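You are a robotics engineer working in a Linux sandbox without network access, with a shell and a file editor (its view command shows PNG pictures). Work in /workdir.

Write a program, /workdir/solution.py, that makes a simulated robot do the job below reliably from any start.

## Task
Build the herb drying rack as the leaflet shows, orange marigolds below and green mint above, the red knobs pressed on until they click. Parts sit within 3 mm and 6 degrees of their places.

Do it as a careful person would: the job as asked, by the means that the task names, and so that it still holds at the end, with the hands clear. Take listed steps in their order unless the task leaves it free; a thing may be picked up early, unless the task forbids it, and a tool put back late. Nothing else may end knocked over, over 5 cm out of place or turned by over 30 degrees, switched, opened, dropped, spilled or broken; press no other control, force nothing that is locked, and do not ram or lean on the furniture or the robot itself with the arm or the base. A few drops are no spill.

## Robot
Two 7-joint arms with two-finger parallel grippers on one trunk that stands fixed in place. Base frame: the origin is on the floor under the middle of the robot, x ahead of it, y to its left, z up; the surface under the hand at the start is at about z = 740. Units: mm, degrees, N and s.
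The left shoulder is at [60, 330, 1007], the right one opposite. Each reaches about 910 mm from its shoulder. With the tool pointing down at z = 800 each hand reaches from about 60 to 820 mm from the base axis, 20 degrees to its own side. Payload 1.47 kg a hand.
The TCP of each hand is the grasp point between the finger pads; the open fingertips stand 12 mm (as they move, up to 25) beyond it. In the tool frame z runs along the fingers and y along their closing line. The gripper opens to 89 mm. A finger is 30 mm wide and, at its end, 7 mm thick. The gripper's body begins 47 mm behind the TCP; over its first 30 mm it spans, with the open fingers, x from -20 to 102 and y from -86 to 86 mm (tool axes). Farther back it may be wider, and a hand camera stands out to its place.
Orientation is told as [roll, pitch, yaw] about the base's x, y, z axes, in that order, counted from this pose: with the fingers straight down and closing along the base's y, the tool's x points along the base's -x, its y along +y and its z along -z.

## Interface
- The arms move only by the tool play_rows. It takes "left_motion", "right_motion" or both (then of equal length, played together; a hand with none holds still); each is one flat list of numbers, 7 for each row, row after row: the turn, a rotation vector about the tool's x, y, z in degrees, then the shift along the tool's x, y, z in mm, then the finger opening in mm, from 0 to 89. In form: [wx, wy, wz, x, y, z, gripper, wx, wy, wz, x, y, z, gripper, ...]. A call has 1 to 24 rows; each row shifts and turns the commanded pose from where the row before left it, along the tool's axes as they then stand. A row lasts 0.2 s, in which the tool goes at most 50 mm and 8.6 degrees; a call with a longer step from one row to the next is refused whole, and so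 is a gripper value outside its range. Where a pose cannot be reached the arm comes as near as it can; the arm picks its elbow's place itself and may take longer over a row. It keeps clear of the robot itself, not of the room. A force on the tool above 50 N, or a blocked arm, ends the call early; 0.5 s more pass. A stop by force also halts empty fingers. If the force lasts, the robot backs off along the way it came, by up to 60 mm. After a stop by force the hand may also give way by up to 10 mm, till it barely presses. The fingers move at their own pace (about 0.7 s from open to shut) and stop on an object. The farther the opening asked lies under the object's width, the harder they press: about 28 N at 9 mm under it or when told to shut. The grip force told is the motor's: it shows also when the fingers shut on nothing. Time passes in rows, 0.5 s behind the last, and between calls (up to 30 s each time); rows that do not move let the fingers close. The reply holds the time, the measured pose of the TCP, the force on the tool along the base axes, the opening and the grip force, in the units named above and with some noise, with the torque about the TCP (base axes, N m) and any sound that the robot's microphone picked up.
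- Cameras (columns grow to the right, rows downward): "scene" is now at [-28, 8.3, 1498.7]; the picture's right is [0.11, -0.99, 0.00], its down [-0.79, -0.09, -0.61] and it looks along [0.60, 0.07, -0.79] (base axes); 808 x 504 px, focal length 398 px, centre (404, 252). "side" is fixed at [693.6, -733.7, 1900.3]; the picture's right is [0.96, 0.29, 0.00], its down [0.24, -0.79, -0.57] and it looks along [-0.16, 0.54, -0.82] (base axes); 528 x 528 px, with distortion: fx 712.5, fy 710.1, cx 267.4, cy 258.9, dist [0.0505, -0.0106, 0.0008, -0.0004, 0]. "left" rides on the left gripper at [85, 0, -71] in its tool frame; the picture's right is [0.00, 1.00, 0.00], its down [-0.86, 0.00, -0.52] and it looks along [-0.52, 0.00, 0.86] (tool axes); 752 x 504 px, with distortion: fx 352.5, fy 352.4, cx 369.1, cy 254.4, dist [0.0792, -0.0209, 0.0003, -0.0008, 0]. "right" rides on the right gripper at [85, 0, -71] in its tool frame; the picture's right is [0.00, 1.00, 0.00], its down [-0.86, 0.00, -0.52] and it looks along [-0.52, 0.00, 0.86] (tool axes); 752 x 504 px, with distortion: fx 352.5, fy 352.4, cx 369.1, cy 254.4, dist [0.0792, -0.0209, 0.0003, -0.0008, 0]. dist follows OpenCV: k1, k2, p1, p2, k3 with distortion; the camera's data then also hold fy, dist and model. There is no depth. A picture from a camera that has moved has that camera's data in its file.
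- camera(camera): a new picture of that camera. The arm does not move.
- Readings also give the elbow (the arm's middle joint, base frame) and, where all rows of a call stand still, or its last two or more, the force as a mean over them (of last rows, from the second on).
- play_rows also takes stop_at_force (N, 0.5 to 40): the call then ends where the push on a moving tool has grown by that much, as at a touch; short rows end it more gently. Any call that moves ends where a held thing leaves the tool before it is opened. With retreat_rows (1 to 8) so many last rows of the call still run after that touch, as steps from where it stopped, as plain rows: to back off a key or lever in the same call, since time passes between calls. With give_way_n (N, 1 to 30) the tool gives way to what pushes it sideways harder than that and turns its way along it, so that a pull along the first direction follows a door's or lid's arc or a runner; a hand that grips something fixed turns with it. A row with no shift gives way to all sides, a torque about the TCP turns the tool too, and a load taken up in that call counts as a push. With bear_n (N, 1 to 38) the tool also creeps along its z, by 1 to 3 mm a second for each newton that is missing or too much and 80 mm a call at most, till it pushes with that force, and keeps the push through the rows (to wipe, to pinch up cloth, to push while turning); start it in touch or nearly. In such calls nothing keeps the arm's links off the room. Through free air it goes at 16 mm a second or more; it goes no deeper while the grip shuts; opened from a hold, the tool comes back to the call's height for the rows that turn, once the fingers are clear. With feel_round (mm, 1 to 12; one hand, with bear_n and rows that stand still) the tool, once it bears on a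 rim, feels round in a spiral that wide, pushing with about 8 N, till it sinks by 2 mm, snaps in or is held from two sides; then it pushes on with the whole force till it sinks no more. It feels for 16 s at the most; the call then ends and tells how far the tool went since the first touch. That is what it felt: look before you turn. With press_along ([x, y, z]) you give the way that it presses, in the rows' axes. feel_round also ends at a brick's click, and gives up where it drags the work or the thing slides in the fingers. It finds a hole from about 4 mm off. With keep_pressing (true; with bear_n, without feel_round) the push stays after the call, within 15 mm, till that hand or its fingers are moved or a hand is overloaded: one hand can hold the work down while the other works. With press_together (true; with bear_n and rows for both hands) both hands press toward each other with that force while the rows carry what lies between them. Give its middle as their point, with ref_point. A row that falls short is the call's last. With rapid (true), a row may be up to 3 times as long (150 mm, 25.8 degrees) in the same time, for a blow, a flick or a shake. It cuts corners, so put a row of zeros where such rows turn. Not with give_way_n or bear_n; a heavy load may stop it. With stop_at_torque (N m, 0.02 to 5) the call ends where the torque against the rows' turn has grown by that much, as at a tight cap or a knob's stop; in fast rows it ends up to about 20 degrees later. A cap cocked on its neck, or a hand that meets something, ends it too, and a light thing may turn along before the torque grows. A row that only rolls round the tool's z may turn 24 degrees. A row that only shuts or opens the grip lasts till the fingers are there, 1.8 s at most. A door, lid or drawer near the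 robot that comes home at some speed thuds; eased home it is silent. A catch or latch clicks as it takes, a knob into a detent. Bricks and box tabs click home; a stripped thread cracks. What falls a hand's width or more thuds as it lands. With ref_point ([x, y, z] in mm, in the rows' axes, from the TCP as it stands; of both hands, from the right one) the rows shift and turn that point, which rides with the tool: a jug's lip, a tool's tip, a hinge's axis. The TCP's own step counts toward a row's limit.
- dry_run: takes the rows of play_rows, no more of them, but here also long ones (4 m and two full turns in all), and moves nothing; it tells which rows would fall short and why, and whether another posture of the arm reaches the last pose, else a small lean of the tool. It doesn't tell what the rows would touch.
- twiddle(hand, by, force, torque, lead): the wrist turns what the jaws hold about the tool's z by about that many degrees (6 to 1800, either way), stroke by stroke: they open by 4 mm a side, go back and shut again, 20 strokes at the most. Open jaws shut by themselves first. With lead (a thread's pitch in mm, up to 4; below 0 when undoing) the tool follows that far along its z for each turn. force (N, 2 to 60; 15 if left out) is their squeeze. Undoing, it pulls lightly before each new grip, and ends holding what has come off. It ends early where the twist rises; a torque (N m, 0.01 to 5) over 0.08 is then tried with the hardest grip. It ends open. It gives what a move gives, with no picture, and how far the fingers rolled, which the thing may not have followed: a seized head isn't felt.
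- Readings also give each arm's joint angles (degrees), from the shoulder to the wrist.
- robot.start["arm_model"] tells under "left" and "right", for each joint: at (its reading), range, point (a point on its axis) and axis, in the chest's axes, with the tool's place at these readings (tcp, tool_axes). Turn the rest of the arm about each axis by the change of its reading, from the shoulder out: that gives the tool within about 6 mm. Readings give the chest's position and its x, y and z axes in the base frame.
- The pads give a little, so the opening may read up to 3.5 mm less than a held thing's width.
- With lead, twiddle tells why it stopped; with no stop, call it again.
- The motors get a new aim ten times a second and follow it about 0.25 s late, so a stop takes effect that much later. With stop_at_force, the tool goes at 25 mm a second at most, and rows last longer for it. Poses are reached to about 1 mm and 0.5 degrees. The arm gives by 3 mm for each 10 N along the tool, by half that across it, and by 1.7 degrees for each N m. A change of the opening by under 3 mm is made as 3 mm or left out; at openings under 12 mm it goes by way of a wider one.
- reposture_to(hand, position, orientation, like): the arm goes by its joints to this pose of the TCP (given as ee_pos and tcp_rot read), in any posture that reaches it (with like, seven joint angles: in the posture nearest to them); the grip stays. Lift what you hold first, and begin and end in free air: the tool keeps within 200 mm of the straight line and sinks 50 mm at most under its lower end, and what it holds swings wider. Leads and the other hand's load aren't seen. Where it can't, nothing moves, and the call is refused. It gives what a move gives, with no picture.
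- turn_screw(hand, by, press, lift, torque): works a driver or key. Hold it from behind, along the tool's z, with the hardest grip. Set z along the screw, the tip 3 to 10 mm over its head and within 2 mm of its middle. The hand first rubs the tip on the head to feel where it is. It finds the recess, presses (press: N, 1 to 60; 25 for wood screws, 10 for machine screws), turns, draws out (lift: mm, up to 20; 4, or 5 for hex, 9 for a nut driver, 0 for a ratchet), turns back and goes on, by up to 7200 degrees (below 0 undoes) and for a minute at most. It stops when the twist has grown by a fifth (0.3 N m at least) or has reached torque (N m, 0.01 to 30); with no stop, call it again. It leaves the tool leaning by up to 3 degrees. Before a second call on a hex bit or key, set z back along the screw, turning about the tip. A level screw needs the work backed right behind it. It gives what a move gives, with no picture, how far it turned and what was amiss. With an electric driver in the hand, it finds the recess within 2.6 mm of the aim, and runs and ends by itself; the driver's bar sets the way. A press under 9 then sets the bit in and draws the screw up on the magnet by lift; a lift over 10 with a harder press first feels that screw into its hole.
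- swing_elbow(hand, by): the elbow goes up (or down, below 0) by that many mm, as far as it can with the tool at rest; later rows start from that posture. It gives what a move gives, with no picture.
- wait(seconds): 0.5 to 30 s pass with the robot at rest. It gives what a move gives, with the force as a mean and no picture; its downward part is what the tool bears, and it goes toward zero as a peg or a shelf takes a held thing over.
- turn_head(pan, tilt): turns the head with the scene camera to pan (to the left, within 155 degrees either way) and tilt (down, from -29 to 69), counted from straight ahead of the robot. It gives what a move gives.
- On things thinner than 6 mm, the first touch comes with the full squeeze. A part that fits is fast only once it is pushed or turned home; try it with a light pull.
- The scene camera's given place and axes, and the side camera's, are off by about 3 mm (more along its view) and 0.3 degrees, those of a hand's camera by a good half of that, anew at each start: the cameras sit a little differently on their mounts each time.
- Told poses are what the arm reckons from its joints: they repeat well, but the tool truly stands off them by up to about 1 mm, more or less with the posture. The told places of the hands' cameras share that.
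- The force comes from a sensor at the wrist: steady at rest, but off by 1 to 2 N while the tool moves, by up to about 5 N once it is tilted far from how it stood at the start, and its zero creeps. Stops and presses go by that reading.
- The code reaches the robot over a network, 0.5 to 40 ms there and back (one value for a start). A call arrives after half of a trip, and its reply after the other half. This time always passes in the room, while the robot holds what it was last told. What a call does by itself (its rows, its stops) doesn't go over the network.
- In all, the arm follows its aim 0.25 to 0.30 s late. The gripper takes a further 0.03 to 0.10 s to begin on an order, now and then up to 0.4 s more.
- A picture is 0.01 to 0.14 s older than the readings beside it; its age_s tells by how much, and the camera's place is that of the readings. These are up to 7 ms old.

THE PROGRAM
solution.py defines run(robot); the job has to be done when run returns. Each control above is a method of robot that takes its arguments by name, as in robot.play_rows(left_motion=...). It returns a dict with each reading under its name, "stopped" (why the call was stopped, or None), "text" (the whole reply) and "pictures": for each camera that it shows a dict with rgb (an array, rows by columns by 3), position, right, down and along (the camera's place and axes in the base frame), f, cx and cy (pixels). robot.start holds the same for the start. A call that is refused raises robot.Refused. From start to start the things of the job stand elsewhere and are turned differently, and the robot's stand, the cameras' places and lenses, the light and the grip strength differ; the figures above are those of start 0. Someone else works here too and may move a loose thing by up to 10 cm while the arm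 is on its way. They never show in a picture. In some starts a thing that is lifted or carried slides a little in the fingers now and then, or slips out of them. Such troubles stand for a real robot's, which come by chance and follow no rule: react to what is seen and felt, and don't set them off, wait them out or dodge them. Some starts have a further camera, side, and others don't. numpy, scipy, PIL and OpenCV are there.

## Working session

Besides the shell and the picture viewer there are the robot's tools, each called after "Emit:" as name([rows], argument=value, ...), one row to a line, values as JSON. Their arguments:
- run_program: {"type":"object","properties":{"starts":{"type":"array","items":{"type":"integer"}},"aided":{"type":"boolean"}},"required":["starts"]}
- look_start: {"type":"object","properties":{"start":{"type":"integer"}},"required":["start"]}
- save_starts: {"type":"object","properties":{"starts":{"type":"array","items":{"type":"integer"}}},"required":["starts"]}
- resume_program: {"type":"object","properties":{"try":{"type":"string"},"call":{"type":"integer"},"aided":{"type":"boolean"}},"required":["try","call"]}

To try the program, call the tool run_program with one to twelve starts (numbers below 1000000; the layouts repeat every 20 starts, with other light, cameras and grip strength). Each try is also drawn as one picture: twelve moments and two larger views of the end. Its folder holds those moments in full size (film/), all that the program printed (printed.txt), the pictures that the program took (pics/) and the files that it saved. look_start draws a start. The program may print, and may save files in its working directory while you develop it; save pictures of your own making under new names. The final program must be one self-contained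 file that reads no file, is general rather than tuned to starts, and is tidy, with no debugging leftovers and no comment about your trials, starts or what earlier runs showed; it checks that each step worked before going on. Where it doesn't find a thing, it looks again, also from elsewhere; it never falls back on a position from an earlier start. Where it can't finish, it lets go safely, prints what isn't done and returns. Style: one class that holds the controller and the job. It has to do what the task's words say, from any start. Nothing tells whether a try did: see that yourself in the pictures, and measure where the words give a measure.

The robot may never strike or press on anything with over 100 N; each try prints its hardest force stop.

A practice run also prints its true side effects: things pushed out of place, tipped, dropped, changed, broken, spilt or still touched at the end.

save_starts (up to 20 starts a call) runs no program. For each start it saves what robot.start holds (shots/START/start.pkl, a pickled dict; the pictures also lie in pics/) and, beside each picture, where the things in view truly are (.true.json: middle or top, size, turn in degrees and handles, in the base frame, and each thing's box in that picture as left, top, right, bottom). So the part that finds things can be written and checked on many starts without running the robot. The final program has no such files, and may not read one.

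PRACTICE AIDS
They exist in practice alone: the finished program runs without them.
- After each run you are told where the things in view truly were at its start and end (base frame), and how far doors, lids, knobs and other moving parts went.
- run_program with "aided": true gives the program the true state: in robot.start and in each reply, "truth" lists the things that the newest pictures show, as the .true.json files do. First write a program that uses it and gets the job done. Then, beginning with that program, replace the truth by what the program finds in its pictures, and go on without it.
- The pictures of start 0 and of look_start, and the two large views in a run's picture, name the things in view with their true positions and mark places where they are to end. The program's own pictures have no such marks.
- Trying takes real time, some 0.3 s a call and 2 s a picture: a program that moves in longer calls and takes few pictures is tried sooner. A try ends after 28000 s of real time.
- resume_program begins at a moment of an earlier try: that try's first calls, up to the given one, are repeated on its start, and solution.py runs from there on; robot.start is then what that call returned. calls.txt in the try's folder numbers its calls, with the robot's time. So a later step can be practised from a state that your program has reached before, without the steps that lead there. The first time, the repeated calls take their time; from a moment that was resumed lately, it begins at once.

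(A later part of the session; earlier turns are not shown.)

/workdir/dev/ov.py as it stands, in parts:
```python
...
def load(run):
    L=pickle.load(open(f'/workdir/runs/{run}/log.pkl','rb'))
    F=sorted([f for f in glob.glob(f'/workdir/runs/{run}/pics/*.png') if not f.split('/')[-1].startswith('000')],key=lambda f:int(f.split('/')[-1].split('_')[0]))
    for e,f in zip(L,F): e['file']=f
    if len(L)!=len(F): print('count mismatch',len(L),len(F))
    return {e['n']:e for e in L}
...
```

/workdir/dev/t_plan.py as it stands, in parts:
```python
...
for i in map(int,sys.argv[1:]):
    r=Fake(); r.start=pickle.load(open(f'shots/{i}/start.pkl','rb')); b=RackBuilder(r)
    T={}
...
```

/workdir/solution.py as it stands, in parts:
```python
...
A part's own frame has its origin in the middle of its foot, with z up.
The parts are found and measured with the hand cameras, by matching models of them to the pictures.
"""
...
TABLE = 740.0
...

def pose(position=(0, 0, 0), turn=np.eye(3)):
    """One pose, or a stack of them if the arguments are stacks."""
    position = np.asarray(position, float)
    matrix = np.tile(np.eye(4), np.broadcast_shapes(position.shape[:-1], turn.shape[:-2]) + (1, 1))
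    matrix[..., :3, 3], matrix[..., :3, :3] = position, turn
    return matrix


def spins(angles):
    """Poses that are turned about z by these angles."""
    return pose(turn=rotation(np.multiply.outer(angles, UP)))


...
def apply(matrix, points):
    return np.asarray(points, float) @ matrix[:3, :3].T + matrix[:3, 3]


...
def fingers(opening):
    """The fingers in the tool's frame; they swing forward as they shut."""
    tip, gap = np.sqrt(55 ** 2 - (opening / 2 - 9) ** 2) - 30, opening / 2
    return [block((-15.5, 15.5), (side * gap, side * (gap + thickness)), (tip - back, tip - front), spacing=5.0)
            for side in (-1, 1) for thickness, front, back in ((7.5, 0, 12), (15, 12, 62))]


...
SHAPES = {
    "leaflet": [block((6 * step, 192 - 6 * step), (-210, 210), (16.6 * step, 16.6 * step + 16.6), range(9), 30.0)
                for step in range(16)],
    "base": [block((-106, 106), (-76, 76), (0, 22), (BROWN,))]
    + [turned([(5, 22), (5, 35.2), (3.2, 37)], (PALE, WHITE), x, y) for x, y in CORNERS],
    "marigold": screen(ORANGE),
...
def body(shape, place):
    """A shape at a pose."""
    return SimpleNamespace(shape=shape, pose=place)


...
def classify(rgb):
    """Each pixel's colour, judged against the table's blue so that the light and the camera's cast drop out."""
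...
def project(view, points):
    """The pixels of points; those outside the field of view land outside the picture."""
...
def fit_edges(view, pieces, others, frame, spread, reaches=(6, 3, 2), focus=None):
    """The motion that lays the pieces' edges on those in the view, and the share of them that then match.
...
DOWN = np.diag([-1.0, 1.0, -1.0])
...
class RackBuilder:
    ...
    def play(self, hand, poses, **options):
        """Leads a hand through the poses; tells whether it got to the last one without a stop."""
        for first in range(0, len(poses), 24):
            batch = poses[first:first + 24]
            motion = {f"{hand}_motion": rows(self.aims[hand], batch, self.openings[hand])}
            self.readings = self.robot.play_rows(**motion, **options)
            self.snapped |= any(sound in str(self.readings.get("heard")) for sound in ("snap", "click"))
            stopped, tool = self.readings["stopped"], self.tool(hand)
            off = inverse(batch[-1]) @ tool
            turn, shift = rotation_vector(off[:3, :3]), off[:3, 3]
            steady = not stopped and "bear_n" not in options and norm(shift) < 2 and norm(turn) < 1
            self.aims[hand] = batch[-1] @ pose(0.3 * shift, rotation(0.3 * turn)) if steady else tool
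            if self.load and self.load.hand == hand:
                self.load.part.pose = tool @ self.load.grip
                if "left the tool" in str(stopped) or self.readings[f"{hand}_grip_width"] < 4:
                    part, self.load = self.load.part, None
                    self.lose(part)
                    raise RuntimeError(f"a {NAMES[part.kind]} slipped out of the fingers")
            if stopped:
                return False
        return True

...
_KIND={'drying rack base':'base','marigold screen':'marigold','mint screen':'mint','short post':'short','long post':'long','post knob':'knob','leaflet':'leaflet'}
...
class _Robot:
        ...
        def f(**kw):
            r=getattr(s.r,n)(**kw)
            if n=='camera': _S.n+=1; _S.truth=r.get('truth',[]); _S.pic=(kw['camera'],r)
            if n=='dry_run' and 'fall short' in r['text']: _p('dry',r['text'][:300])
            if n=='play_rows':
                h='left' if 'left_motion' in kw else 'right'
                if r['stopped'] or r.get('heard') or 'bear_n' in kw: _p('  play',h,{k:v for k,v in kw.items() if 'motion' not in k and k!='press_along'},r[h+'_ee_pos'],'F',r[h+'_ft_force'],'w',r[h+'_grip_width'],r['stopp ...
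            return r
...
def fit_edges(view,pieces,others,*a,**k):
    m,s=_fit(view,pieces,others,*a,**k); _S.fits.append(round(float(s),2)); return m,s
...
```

View /tmp/m.png

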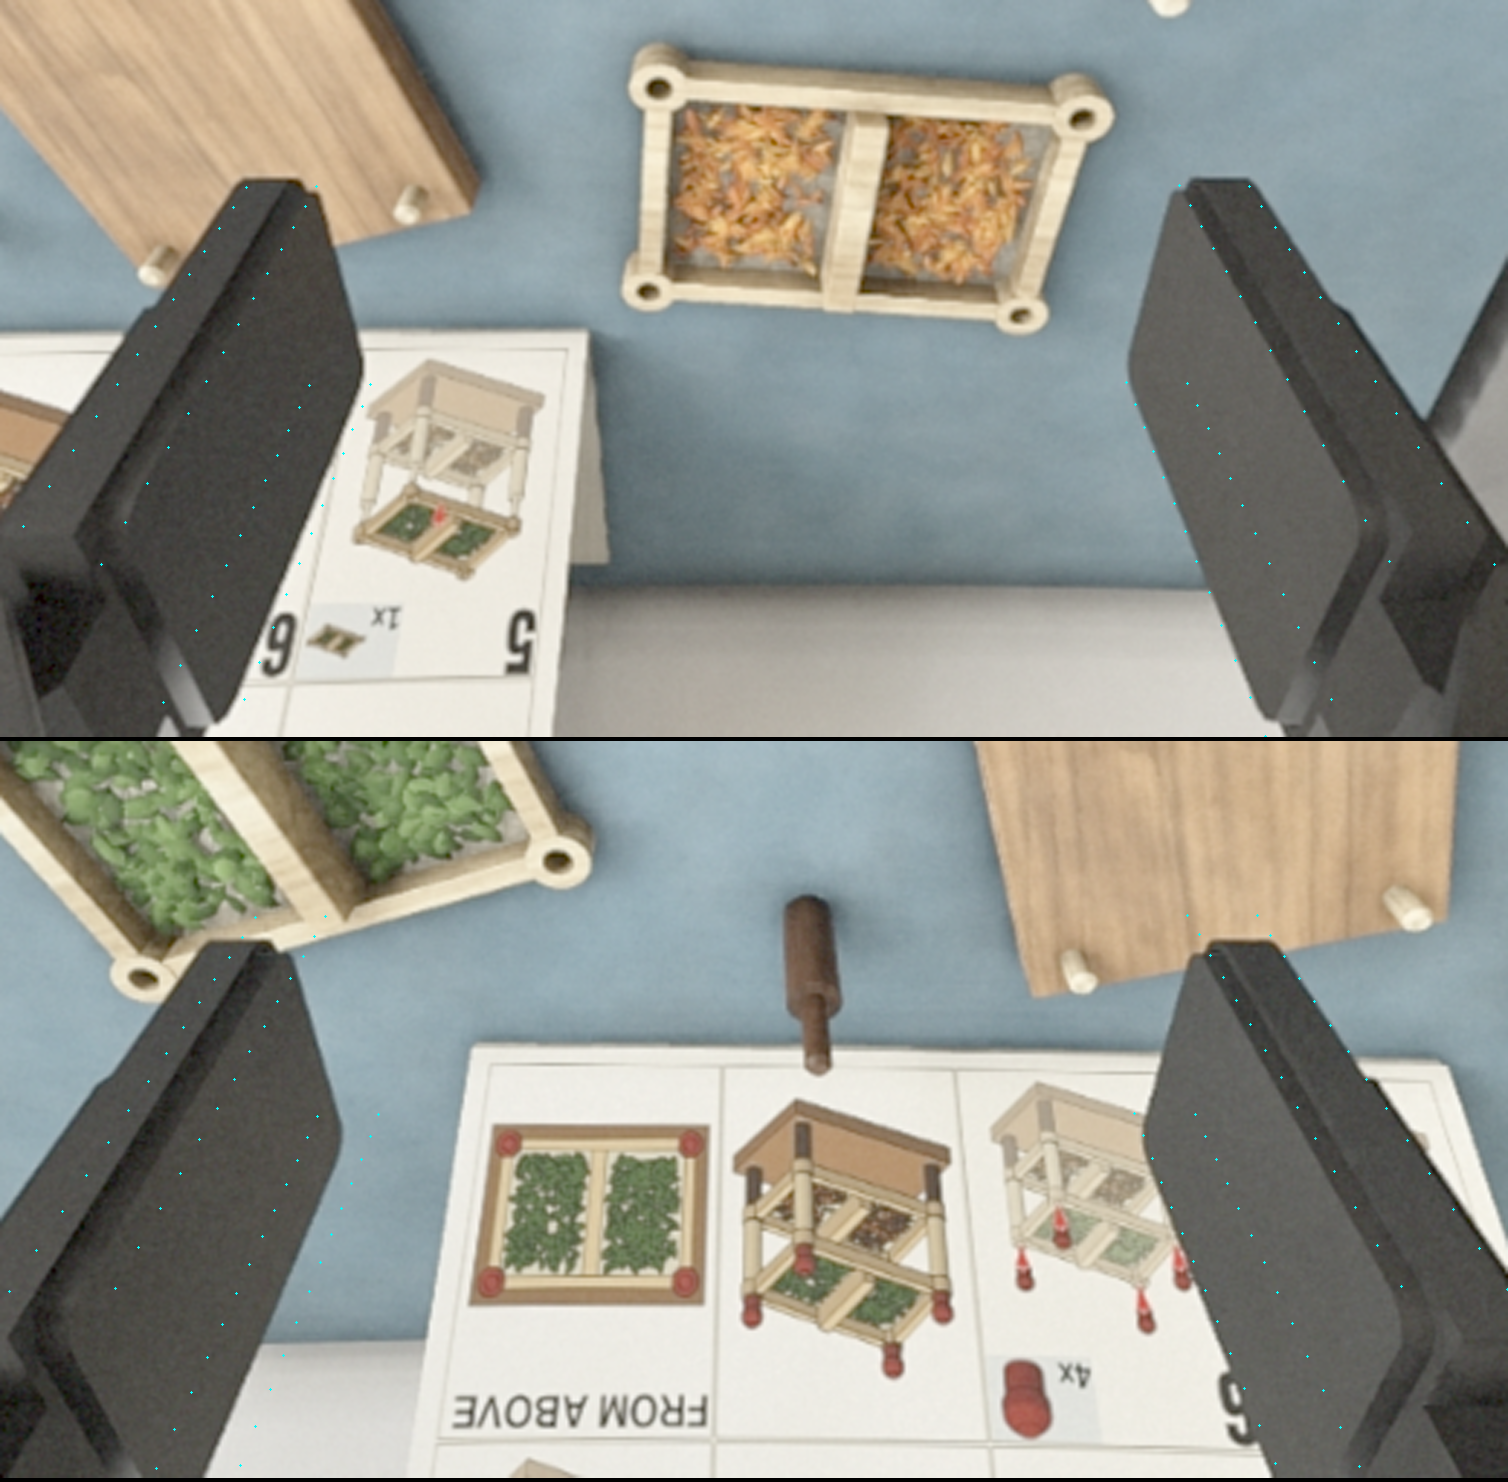

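```bash
cd /workdir && cat > dev/t_cal.py <<'E'
import sys,pickle,json,glob; sys.path[:0]=['.','dev']
from solution import *
import solution as S
from scipy.optimize import minimize
V=[]
for i in range(20):
    s=pickle.load(open(f'shots/{i}/start.pkl','rb'))
    for h in ('left','right'):
        turn=Rotation.from_euler("xyz",s[f"{h}_tcp_rot"],degrees=True).as_matrix(); T=pose(s[f"{h}_ee_pos"],turn@DOWN)
        pic=s['pictures'][h]
        v=SimpleNamespace(rgb=cv2.GaussianBlur(pic["rgb"].astype(np.float32),(0,0),0.7),fingers=body(fingers(89),T),eye=np.array(pic['position']),axes=np.array([pic['right'],pic['down'],pic['along']]),focal=np.array([pic['f'],pic.get('fy',pic['f'])]),centre=np.array([pic['cx'],pic['cy']]),lens=pic.get('dist',[0]*5)); v.colours=classify(v.rgb)
        v.T=T; v.i=i; v.h=h; v.w=s[h+'_grip_width']; v.light=np.log(v.rgb.mean(2)+6).astype(np.float32)
        v.truth=json.load(open(f'shots/{i}/pics/000_{h}.true.json'))['things']; V.append(v)
def edges(p):
    xp,zp,zt,yo,yo2=p; P=[];N=[]
    for a,b,n in [((-xp,44.4,-22),(-xp,44.4,8),(-1,0,0)),((-10,44.4,zp),(10,44.4,zp),(0,0,1)),((15,47.5,zt),(15,51,zt),(0,0,1)),((15,yo,zt-1.5),(15,yo,2),(0,1,0)),((15,yo2,-4),(15,yo2,-16),(0,1,0))]:
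        for s in(1,-1):
            q=np.linspace(a,b,10)*(1,s,1); P.append(q); N.append(np.tile(np.array(n)*(1,s,1),(10,1)))
    return np.vstack(P),np.vstack(N).astype(float)
def score(v,P,N,offs,ds=(0.6,1.5,3.5)):
    tot=0
    for d in ds:
        a,b=[cv2.remap(v.light,project(v,(P+k*d*N-offs[:,None])@v.T[:3,:3].T+v.T[:3,3]).astype(np.float32),None,cv2.INTER_LINEAR,borderMode=cv2.BORDER_REPLICATE) for k in(1,-1)]
        tot=tot+np.tanh((a-b)*1.5).mean(1)
    return tot
def cem(f,n=10):
    r=np.random.default_rng(0); m,w=np.zeros(3),np.ones(3)*3
    for _ in range(n):
        st=m+w*r.standard_normal((300,3)); b=st[np.argsort(-f(st))[:20]]; m,w=b.mean(0),.7*b.std(0)+.2*w
    return m
p=np.array([14,11.5,12,52,52.5])
for it in range(4):
    P,N=edges(p); O=np.array([cem(lambda o:score(v,P,N,o)) for v in V]); print('mean',O.mean(0),'sd',O.std(0),'score',np.mean([score(v,P,N,o[None]) for v,o in zip(V,O)]).round(3),np.min([score(v,P,N,o[None]) for v,o in zip(V,O)]).round(2))
    O0=O-O.mean(0)*(1,0,1)
    p=minimize(lambda p:-sum(score(v,*edges(p),o[None],(0.6,))[0] for v,o in zip(V,O0)),p,method='Powell',options=dict(xtol=.02,maxiter=2)).x; print(np.round(p,2).tolist())
# truth
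R=[]
for v,o in zip(V,O):
    T=[body(SHAPES[S._KIND[t['name']]],pose((*t['centre'][:2],TABLE))@spins(t['yaw'])) for t in v.truth if t['name'] in S._KIND and t['name']!='leaflet']
    m,sh=fit_edges(v,T,[],pose(v.eye,v.T[:3,:3]),np.array([.17,.17,.17,3,3,4]),(9,5,3,2))
    d=-(v.T[:3,:3].T@(apply(m,v.T[:3,3])-v.T[:3,3])); R.append(d); print(v.i,v.h,v.w,o,d,round(sh,2))
R=np.array(R); print('diff mean',(O-R).mean(0),'sd',(O-R).std(0),'truth sd',R.std(0))
E
python3 dev/t_cal.py | tail -52
```

```text
mean [-0.   0.2  1.1] sd [1.5 1.  1.6] score 2.654 2.29
[14.11, 10.65, 10.76, 52.07, 52.65]
mean [0.  0.2 0. ] sd [1.5 1.1 1.7] score 2.67 2.32
[14.11, 10.65, 10.71, 52.08, 52.68]
mean [0.  0.2 0. ] sd [1.5 1.1 1.7] score 2.67 2.32
[14.1, 10.65, 10.7, 52.08, 52.68]
mean [0.  0.2 0. ] sd [1.5 1.1 1.7] score 2.67 2.32
[14.11, 10.65, 10.7, 52.08, 52.68]
0 left 88.8 [-2.  -0.7  1.1] [-2.3 -1.6  0.2] 0.9
0 right 88.8 [-1.7  0.4  1.4] [-1.8  0.9  0.9] 0.92
1 left 88.8 [-0.4  0.3 -2. ] [-0.8  0.5 -2.6] 0.93
1 right 88.8 [-1.2  1.6  4.1] [-1.3  0.8  3.9] 0.9
2 left 88.8 [-1.6  1.   0.3] [-0.6  2.5  0.9] 0.92
2 right 88.8 [ 0.4  3.4 -0.1] [-0.2  3.4 -1.3] 0.92
3 left 88.9 [-3.8  0.9  3.4] [-3.4  2.2  2.4] 0.93
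3 right 88.9 [ 1.4 -0.5 -1.9] [ 0.   0.1 -2.7] 0.92
4 left 88.9 [ 2.1  0.7 -1.2] [ 1.9  0.7 -1.2] 0.91
4 right 88.9 [ 0.7  0.2 -1.8] [ 0.6  0.9 -1.9] 0.93
5 left 88.8 [ 0.7  0.7 -0.2] [ 0.4  1.2 -0.6] 0.94
5 right 88.8 [ 0.6 -0.7 -0.9] [ 1.6 -0.  -0.6] 0.91
6 left 88.9 [-0.3 -0.  -2. ] [-0.4  1.  -2.4] 0.91
6 right 88.9 [ 0.2  0.8 -0.4] [ 0.7  1.9 -1. ] 0.93
7 left 88.9 [-1.6  0.8  0.9] [-1.5  0.8 -0.2] 0.87
7 right 88.9 [-1.7 -1.2  3. ] [-1.6 -0.1  2.6] 0.92
8 left 88.9 [-0.7 -0.1 -0.6] [-1.2  0.2 -1.5] 0.9
8 right 88.9 [ 2.9  1.5 -0.2] [ 2.1  2.8 -0.8] 0.91
9 left 88.7 [-1.8 -1.4 -0.8] [-2.4 -1.7 -1.4] 0.87
9 right 88.7 [ 1.6 -1.3 -0.4] [ 1.8 -0.4 -0.6] 0.92
10 left 88.8 [ 1.1 -1.2  2.6] [ 1.6 -0.4  2.2] 0.92
10 right 88.8 [ 0.   0.7 -1.3] [-0.7  2.2 -3. ] 0.89
11 left 88.7 [ 0.9  1.2 -1.6] [ 0.2  1.7 -2.4] 0.93
11 right 88.7 [-0.  -1.   0.8] [-1.7 -1.5 -0.6] 0.9
12 left 88.7 [-1.4 -0.7  2.1] [-1.8  0.1  1. ] 0.92
12 right 88.7 [ 2.4  0.  -2.3] [ 1.9 -0.1 -2.8] 0.91
13 left 88.7 [-0.1  1.9 -1.8] [-1.   2.  -2.9] 0.91
13 right 88.7 [-2.3 -0.4  2.7] [-2.7  0.2  2.4] 0.92
14 left 88.8 [ 0.6  0.4 -0.2] [ 1.1  0.1 -0.2] 0.93
14 right 88.8 [ 0.6 -0.2 -1.9] [ 0.8  0.1 -2.5] 0.88
15 left 88.8 [ 1.4 -0.3 -1.1] [ 1.4  0.  -2.3] 0.92
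15 right 88.8 [ 1.8 -0.9 -0.1] [ 1.5 -0.9 -0.6] 0.96
16 left 88.7 [-1.6 -1.3 -1.4] [-1.9 -1.3 -2.9] 0.91
16 right 88.7 [2.5 1.1 1.7] [2.3 0.9 1.3] 0.92
17 left 88.7 [-0.9  0.1  2. ] [-1.6  0.1  0.7] 0.87
17 right 88.7 [0.1 0.7 1.6] [0.1 0.5 1.3] 0.93
18 left 88.7 [ 1.5 -0.4 -1.5] [ 1.4  1.  -1.7] 0.88
18 right 88.7 [1.4 1.2 0.3] [1.4 1.8 0.1] 0.92
19 left 88.7 [-1.3  2.3  0.3] [-1.1  3.1  1. ] 0.9
19 right 88.7 [-0.  -0.1 -2.8] [-0.9 -0.8 -3.7] 0.92
diff mean [ 0.2 -0.4  0.6] sd [0.5 0.6 0.5] truth sd [1.5 1.3 1.8]
```

```bash
cd /workdir && grep -E " p(1[4-8]|2[6]|3[1-5])\]" runs/010_start3/printed.txt | grep -v "measure knob\|measure long"| cut -c1-170; python3 dev/ov.py 010_start3 1 16 17 18 32
```

```text
[88s r163 p14]   measure short True [0.84] [344.8 218.5 740. ] sl0.0 yaw0.0 ERR[0.8 0.5 0.5] tt0
[93s r171 p15]   measure short True [0.94] [345.5 218.9 740. ] sl0.0 yaw0.0 ERR[1.5 0.9 0.5] tt0
[100s r187 p16]   load True [0.84, 0.99] grip [-0.3  0.9 54.8] axis[-0.5  0.3] ERR[ 1.5 -0.8 -2.6] tt0
[100s r187 p16]   rack [0.55, 0.52] [567.3  15.2 763.9] sl0.4 yaw85.8 ERR[-4.1 -4.8  3.1] tt0 dyaw0.8
[102s r195 p16]   play right {'bear_n': 7} [566.5, 15.0, 828.5] F [-1.6, -1.7, 7.7] w 20.9 None None
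[105s r202 p16]   play right {'bear_n': 10, 'give_way_n': 2} [566.3, 14.8, 828.4] F [-1.4, -1.2, 9.4] w 20.9 None None
[108s r204 p17]   load True [0.99, 0.87] grip [-0.8  0.9 54.6] axis[-0.6  0.3] ERR[ 2.2  0.1 -2.7] tt1
[108s r204 p17]   push_on True left 9.7 xy [0.4 0.6]
[111s r213 p18]   measure short False [0.21] [568.6  15.6 773.8] sl0.8 yaw-34.4 ERR[113.2 -13.9  12.3] tt0
[111s r213 p18] LOSE short [568.6  15.6 773.8] sl0.8 yaw-34.4
[111s r213 p18]   rack [0.95, 0.94] [571.1  20.2 759.2] sl0.7 yaw85.5 ERR[ 0.1  0.5 -1.1] tt0 dyaw0.5
[112s r215 p18] missing ['short'] []
[159s r298 p26]   load True [0.99, 0.99] grip [10.8  0.1 49. ] axis[-14.5   0.3] ERR[ 1.4 -2.7  1.6] tt0
[159s r298 p26]   rack [0.75, 0.91] [468.2 204.7 757.4] sl0.2 yaw85.6 ERR[-0.7  0.5 -3.8] tt0 dyaw0.6
[159s r302 p26]   play left {'stop_at_force': 8} [469.4, 204.1, 828.7] F [0.0, 0.5, 0.6] w 20.9 stopped in row 2 (left hand): the force on the tool changed by as much as 
[190s r359 p31]   load True [0.99, 0.83] grip [10.   0.1 48.8] axis[-14.6   0.1] ERR[ 1.7 -2.8  1.2] tt0
[190s r359 p31]   rack [0.75, 0.89] [468.3 204.8 757.3] sl0.1 yaw85.6 ERR[-0.7  0.6 -3.9] tt0 dyaw0.6
[192s r371 p31]   play left {'bear_n': 7} [471.9, 201.3, 825.3] F [0.3, -1.6, 5.5] w 20.9 None None
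[195s r373 p32]   load True [0.99, 0.9] grip [10.1  0.1 48.4] axis[-14.5   0.2] ERR[ 1.1 -2.   1.4] tt1
[195s r373 p32]   push_on False left 18.2 xy [ 1.7 -1.6]
[200s r384 p33]   load True [1.0, 1.0] grip [10.1  0.3 48.4] axis[-14.4   0.2] ERR[ 1.8 -2.2  1.6] tt1
[200s r384 p33]   rack [0.74, 0.89] [468.3 204.2 758.1] sl0.1 yaw85.6 ERR[-0.5  0.1 -3.2] tt0 dyaw0.6
[202s r393 p33]   play left {'bear_n': 7} [471.9, 200.9, 813.3] F [2.5, -2.3, 3.0] w 20.9 None None
[205s r400 p33]   play left {'bear_n': 10, 'give_way_n': 2} [472.4, 200.7, 813.1] F [0.6, -1.8, 7.9] w 20.9 None None
[208s r403 p34]   load True [0.96, 0.94] grip [10.4  0.3 48.5] axis[-14.6   0.1] ERR[ 1.6 -2.8  1. ] tt0
[208s r403 p34]   push_on True left 5.7 xy [ 2.2 -2.1]
[211s r409 p35]   rack [0.58, 0.75] [467.9 205.2 755.1] sl0.2 yaw85.5 ERR[-1.1  0.9 -6.1] tt0 dyaw0.5
[214s r418 p35]   play left {'bear_n': 12, 'keep_pressing': True} [475.4, 198.7, 866.7] F [-0.6, -0.4, 12.3] w 0.0 None None
```

View /tmp/m.png

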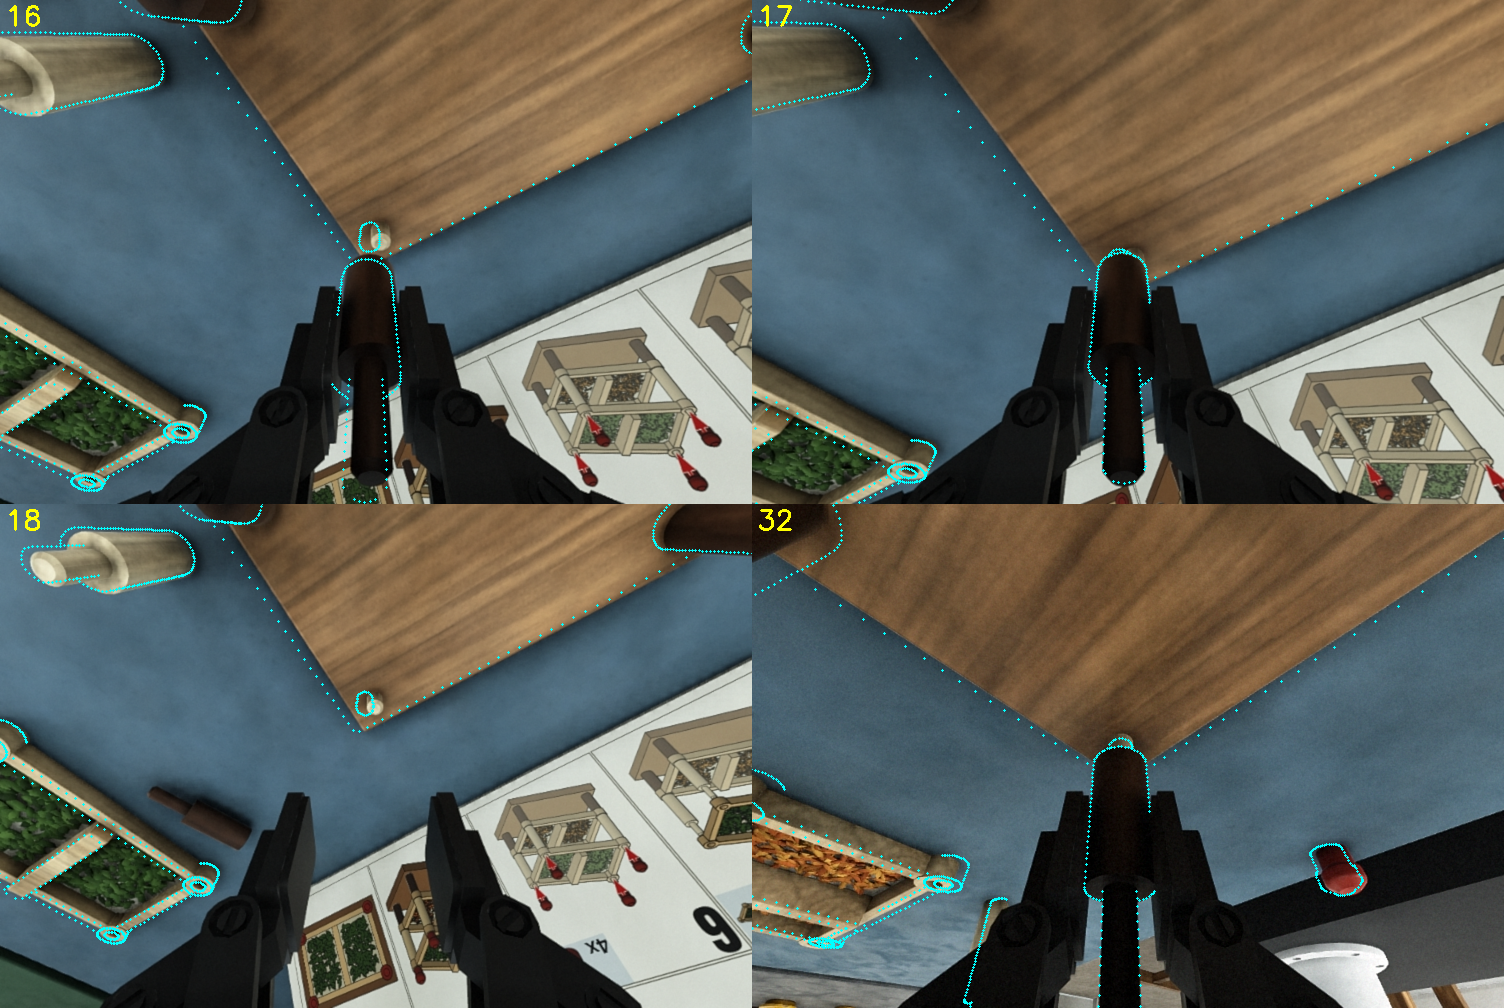

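```bash
cd /workdir && python3 - <<'E'
import sys; sys.path[:0]=['dev']
from ov import *
L=load('010_start3')
for n in range(18,44):
    x=[(t['centre'],t['yaw'],t['tilt']) for t in L[n]['truth'] if t['name']=='short post' and t['tilt']>10]
    if x: print(n,x)
E
grep -c "" runs/010_start*/printed.txt; grep -h "slipped\|thud" runs/0*/printed.txt | cut -c1-200; python3 dev/ov.py 010_start3 1 19 23
```

```text
18 [([580.0, -159.0, 751.0], 104.0, 90)]
19 [([589.0, -194.0, 750.0], -80.0, 90)]
20 [([589.0, -194.0, 750.0], -80.0, 90)]
21 [([589.0, -194.0, 750.0], -80.0, 90)]
22 [([589.0, -194.0, 750.0], -80.0, 90)]
23 [([589.0, -194.0, 750.0], -80.0, 90)]
24 [([589.0, -194.0, 750.0], -80.0, 90)]
25 [([589.0, -194.0, 750.0], -80.0, 90)]
26 [([589.0, -194.0, 750.0], -80.0, 90)]
27 [([589.0, -194.0, 750.0], -80.0, 90)]
28 [([589.0, -194.0, 750.0], -80.0, 90)]
29 [([589.0, -194.0, 750.0], -80.0, 90)]
30 [([589.0, -194.0, 750.0], -80.0, 90)]
31 [([589.0, -194.0, 750.0], -80.0, 90)]
32 [([589.0, -194.0, 750.0], -80.0, 90)]
33 [([589.0, -194.0, 750.0], -80.0, 90)]
34 [([589.0, -194.0, 750.0], -80.0, 90)]
35 [([589.0, -194.0, 750.0], -80.0, 90)]
36 [([589.0, -194.0, 750.0], -80.0, 90)]
37 [([589.0, -194.0, 750.0], -80.0, 90)]
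38 [([589.0, -194.0, 750.0], -80.0, 90)]
39 [([589.0, -194.0, 750.0], -80.0, 90)]
40 [([589.0, -194.0, 750.0], -80.0, 90)]
41 [([589.0, -194.0, 750.0], -80.0, 90)]
42 [([589.0, -194.0, 750.0], -80.0, 90)]
43 [([589.0, -194.0, 750.0], -80.0, 90)]
runs/010_start1/printed.txt:226
runs/010_start10/printed.txt:478
runs/010_start12/printed.txt:183
runs/010_start2/printed.txt:227
runs/010_start3/printed.txt:124
runs/010_start6/printed.txt:462
left to [ 367  251 1000] err [ -3.8   3.3 -17. ] [0.7 0.4 0.1] F [-0.6, 0.0, 0.1] T [0.0, -0.07, 0.0] w 50.0 J7 -81.4 elb 1253.0 t 277.2  ['heard: thud'] ['heard: thud']
press [470.8, -64.6, 916.8] [-0.4, 0.1, -59.9] [1.0, 0.1, -0.1] 328.9 (['heard: thud, thud, thud'], ['stopped', 'text', 'time_s', 'head pan, tilt', 'heard', 'truth', 'pictures'])
heard: thud, thud, thud
[19s r36 p2]   play left {} [495.7, 222.1, 911.6] F [0.1, 0.1, -0.2] w 0.0 stopped in row 4 (left hand): the held thing left the tool; the commanded pose is now the measured one thud
Trying again: a short post slipped out of the fingers.
```

View /tmp/m.png

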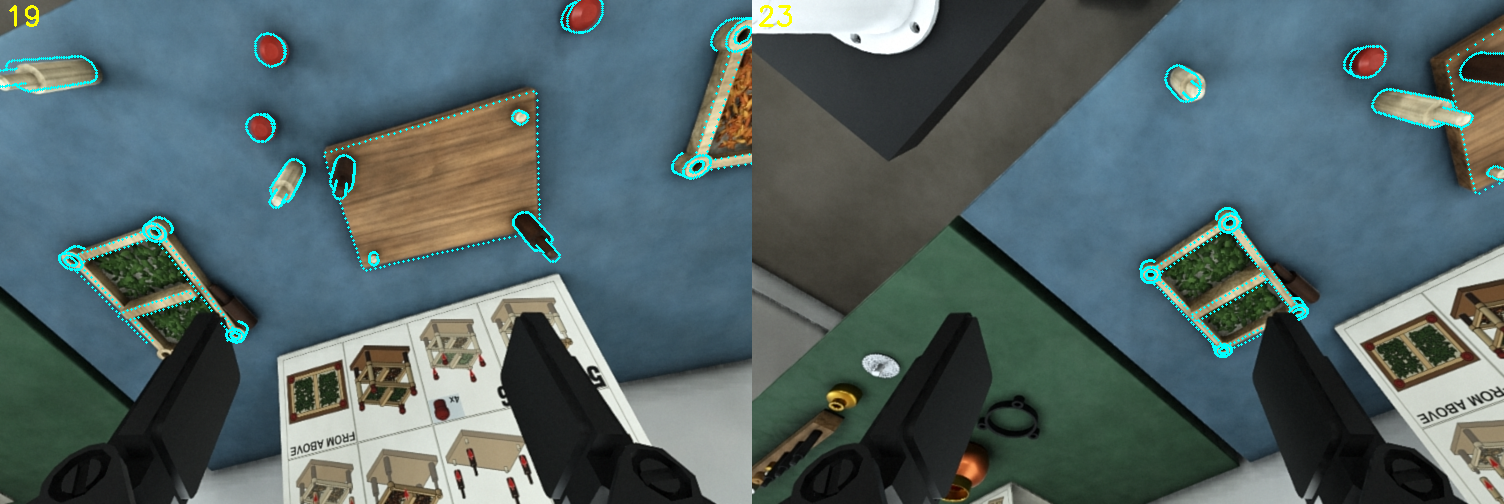

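```bash
cd /workdir && grep -B7 -A4 "does not get" runs/010_start6/printed.txt | cut -c1-220; grep -h "] dry" runs/010_start{6,10,12,2}/printed.txt | cut -c18-230 | head; python3 - <<'E'
import sys; sys.path[:0]=['dev']
from ov import *
L=load('010_start6')
for n in (80,81,82): print(n,L[n]['tool'][:3,3],L[n]['tool'][:3,2])
E
```

```text
[328s r693 p78]   load True [0.9, 0.43] grip [-0.1 -1.4 71.1] axis[0.7 0.4] ERR[ 0.5 -2.4 -0.7] tt0
[328s r693 p78]   push_on True left 2.0 xy [-0.4  0.8]
[331s r702 p79]   rack [0.86, 0.91] [561.6  49.5 826.1] sl0.1 yaw89.8 ERR[ 1.  -2.8 -1.9] tt0 dyaw-0.2
[331s r702 p79] SEATED long [0.86, 0.91, 0.92, 0.94] True ERR[-0.4 -2.5  0. ] tt0
[336s r712 p79] PLAN long [ 390.5 -101.8  740. ] seat left cost 1.3 to [677.6  49.  828. ] twist 68>69 lean 0>0 w21
[341s r719 p80]   measure long True [0.99] [ 390.5 -102.4  740. ] sl0.0 yaw15.0 ERR[-0.5 -0.4  0. ] tt0
[345s r726 p81]   measure long True [0.99] [ 391.1 -101.4  740. ] sl0.0 yaw15.0 ERR[0.1 0.6 0. ] tt0
Trying again: the left hand does not get to where it should.
[356s r745 p82]   load True [0.84, 0.94] grip [-1.  -0.6 74.3] axis[0.5 0.2] ERR[-0.3 -0.1 -2.4] tt0
[362s r760 p82]   play left {'stop_at_force': 4} [391.7, -101.5, 812.5] F [0.2, 0.3, 1.1] w 20.8 stopped in row 13 (left hand): the force on the tool changed by as much as was asked; the commanded pose now lies on the ro
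[367s r764 p83]   measure long True [1.0] [ 392.2 -101.2  740. ] sl0.0 yaw15.0 ERR[ 0.2 -0.2  0. ] tt0
[368s r770 p83] dry left hand would fall short: row 15, 16 (row 15: joint 1 at its end (1 is at the shoulder); short by 23.0 mm and 2.0 degrees; another posture of the arm reaches the last pose)
y left hand would fall short: row 7, 8, 9, 10 (row 7: joint 1 at its end (1 is at the shoulder); short by 10.0 mm and 1.0 degrees; another posture of the arm reaches the last pose)
y left hand would fall short: row 7, 8, 9, 10 (row 7: joint 1 at its end (1 is at the shoulder); short by 10.0 mm and 1.0 degrees; another posture of the arm reaches the last pose)
y left hand would fall short: row 7, 8, 9, 10 (row 7: joint 1 at its end (1 is at the shoulder); short by 10.0 mm and 1.0 degrees; another posture of the arm reaches the last pose)
y left hand would fall short: row 7, 8, 9, 10 (row 7: joint 1 at its end (1 is at the shoulder); short by 10.0 mm and 1.0 degrees; another posture of the arm reaches the last pose)
ry left hand would fall short: row 15, 16 (row 15: joint 1 at its end (1 is at the shoulder); short by 23.0 mm and 2.0 degrees; another posture of the arm reaches the last pose)
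ry left hand would fall short: row 15, 16 (row 15: joint 1 at its end (1 is at the shoulder); short by 23.0 mm and 3.0 degrees; another posture of the arm reaches the last pose)
ry left hand would fall short: row 15, 16 (row 15: joint 1 at its end (1 is at the shoulder); short by 23.0 mm and 2.0 degrees; another posture of the arm reaches the last pose)
ry left hand would fall short: row 15, 16 (row 15: joint 1 at its end (1 is at the shoulder); short by 21.0 mm and 1.0 degrees; another posture of the arm reaches the last pose)
80 [ 392.3 -101.3  883.1] [-0. -0. -1.]
81 [ 390.4 -102.1  812.3] [-0. -0. -1.]
82 [ 390.4 -103.8  948.9] [-0. -0. -1.]
```

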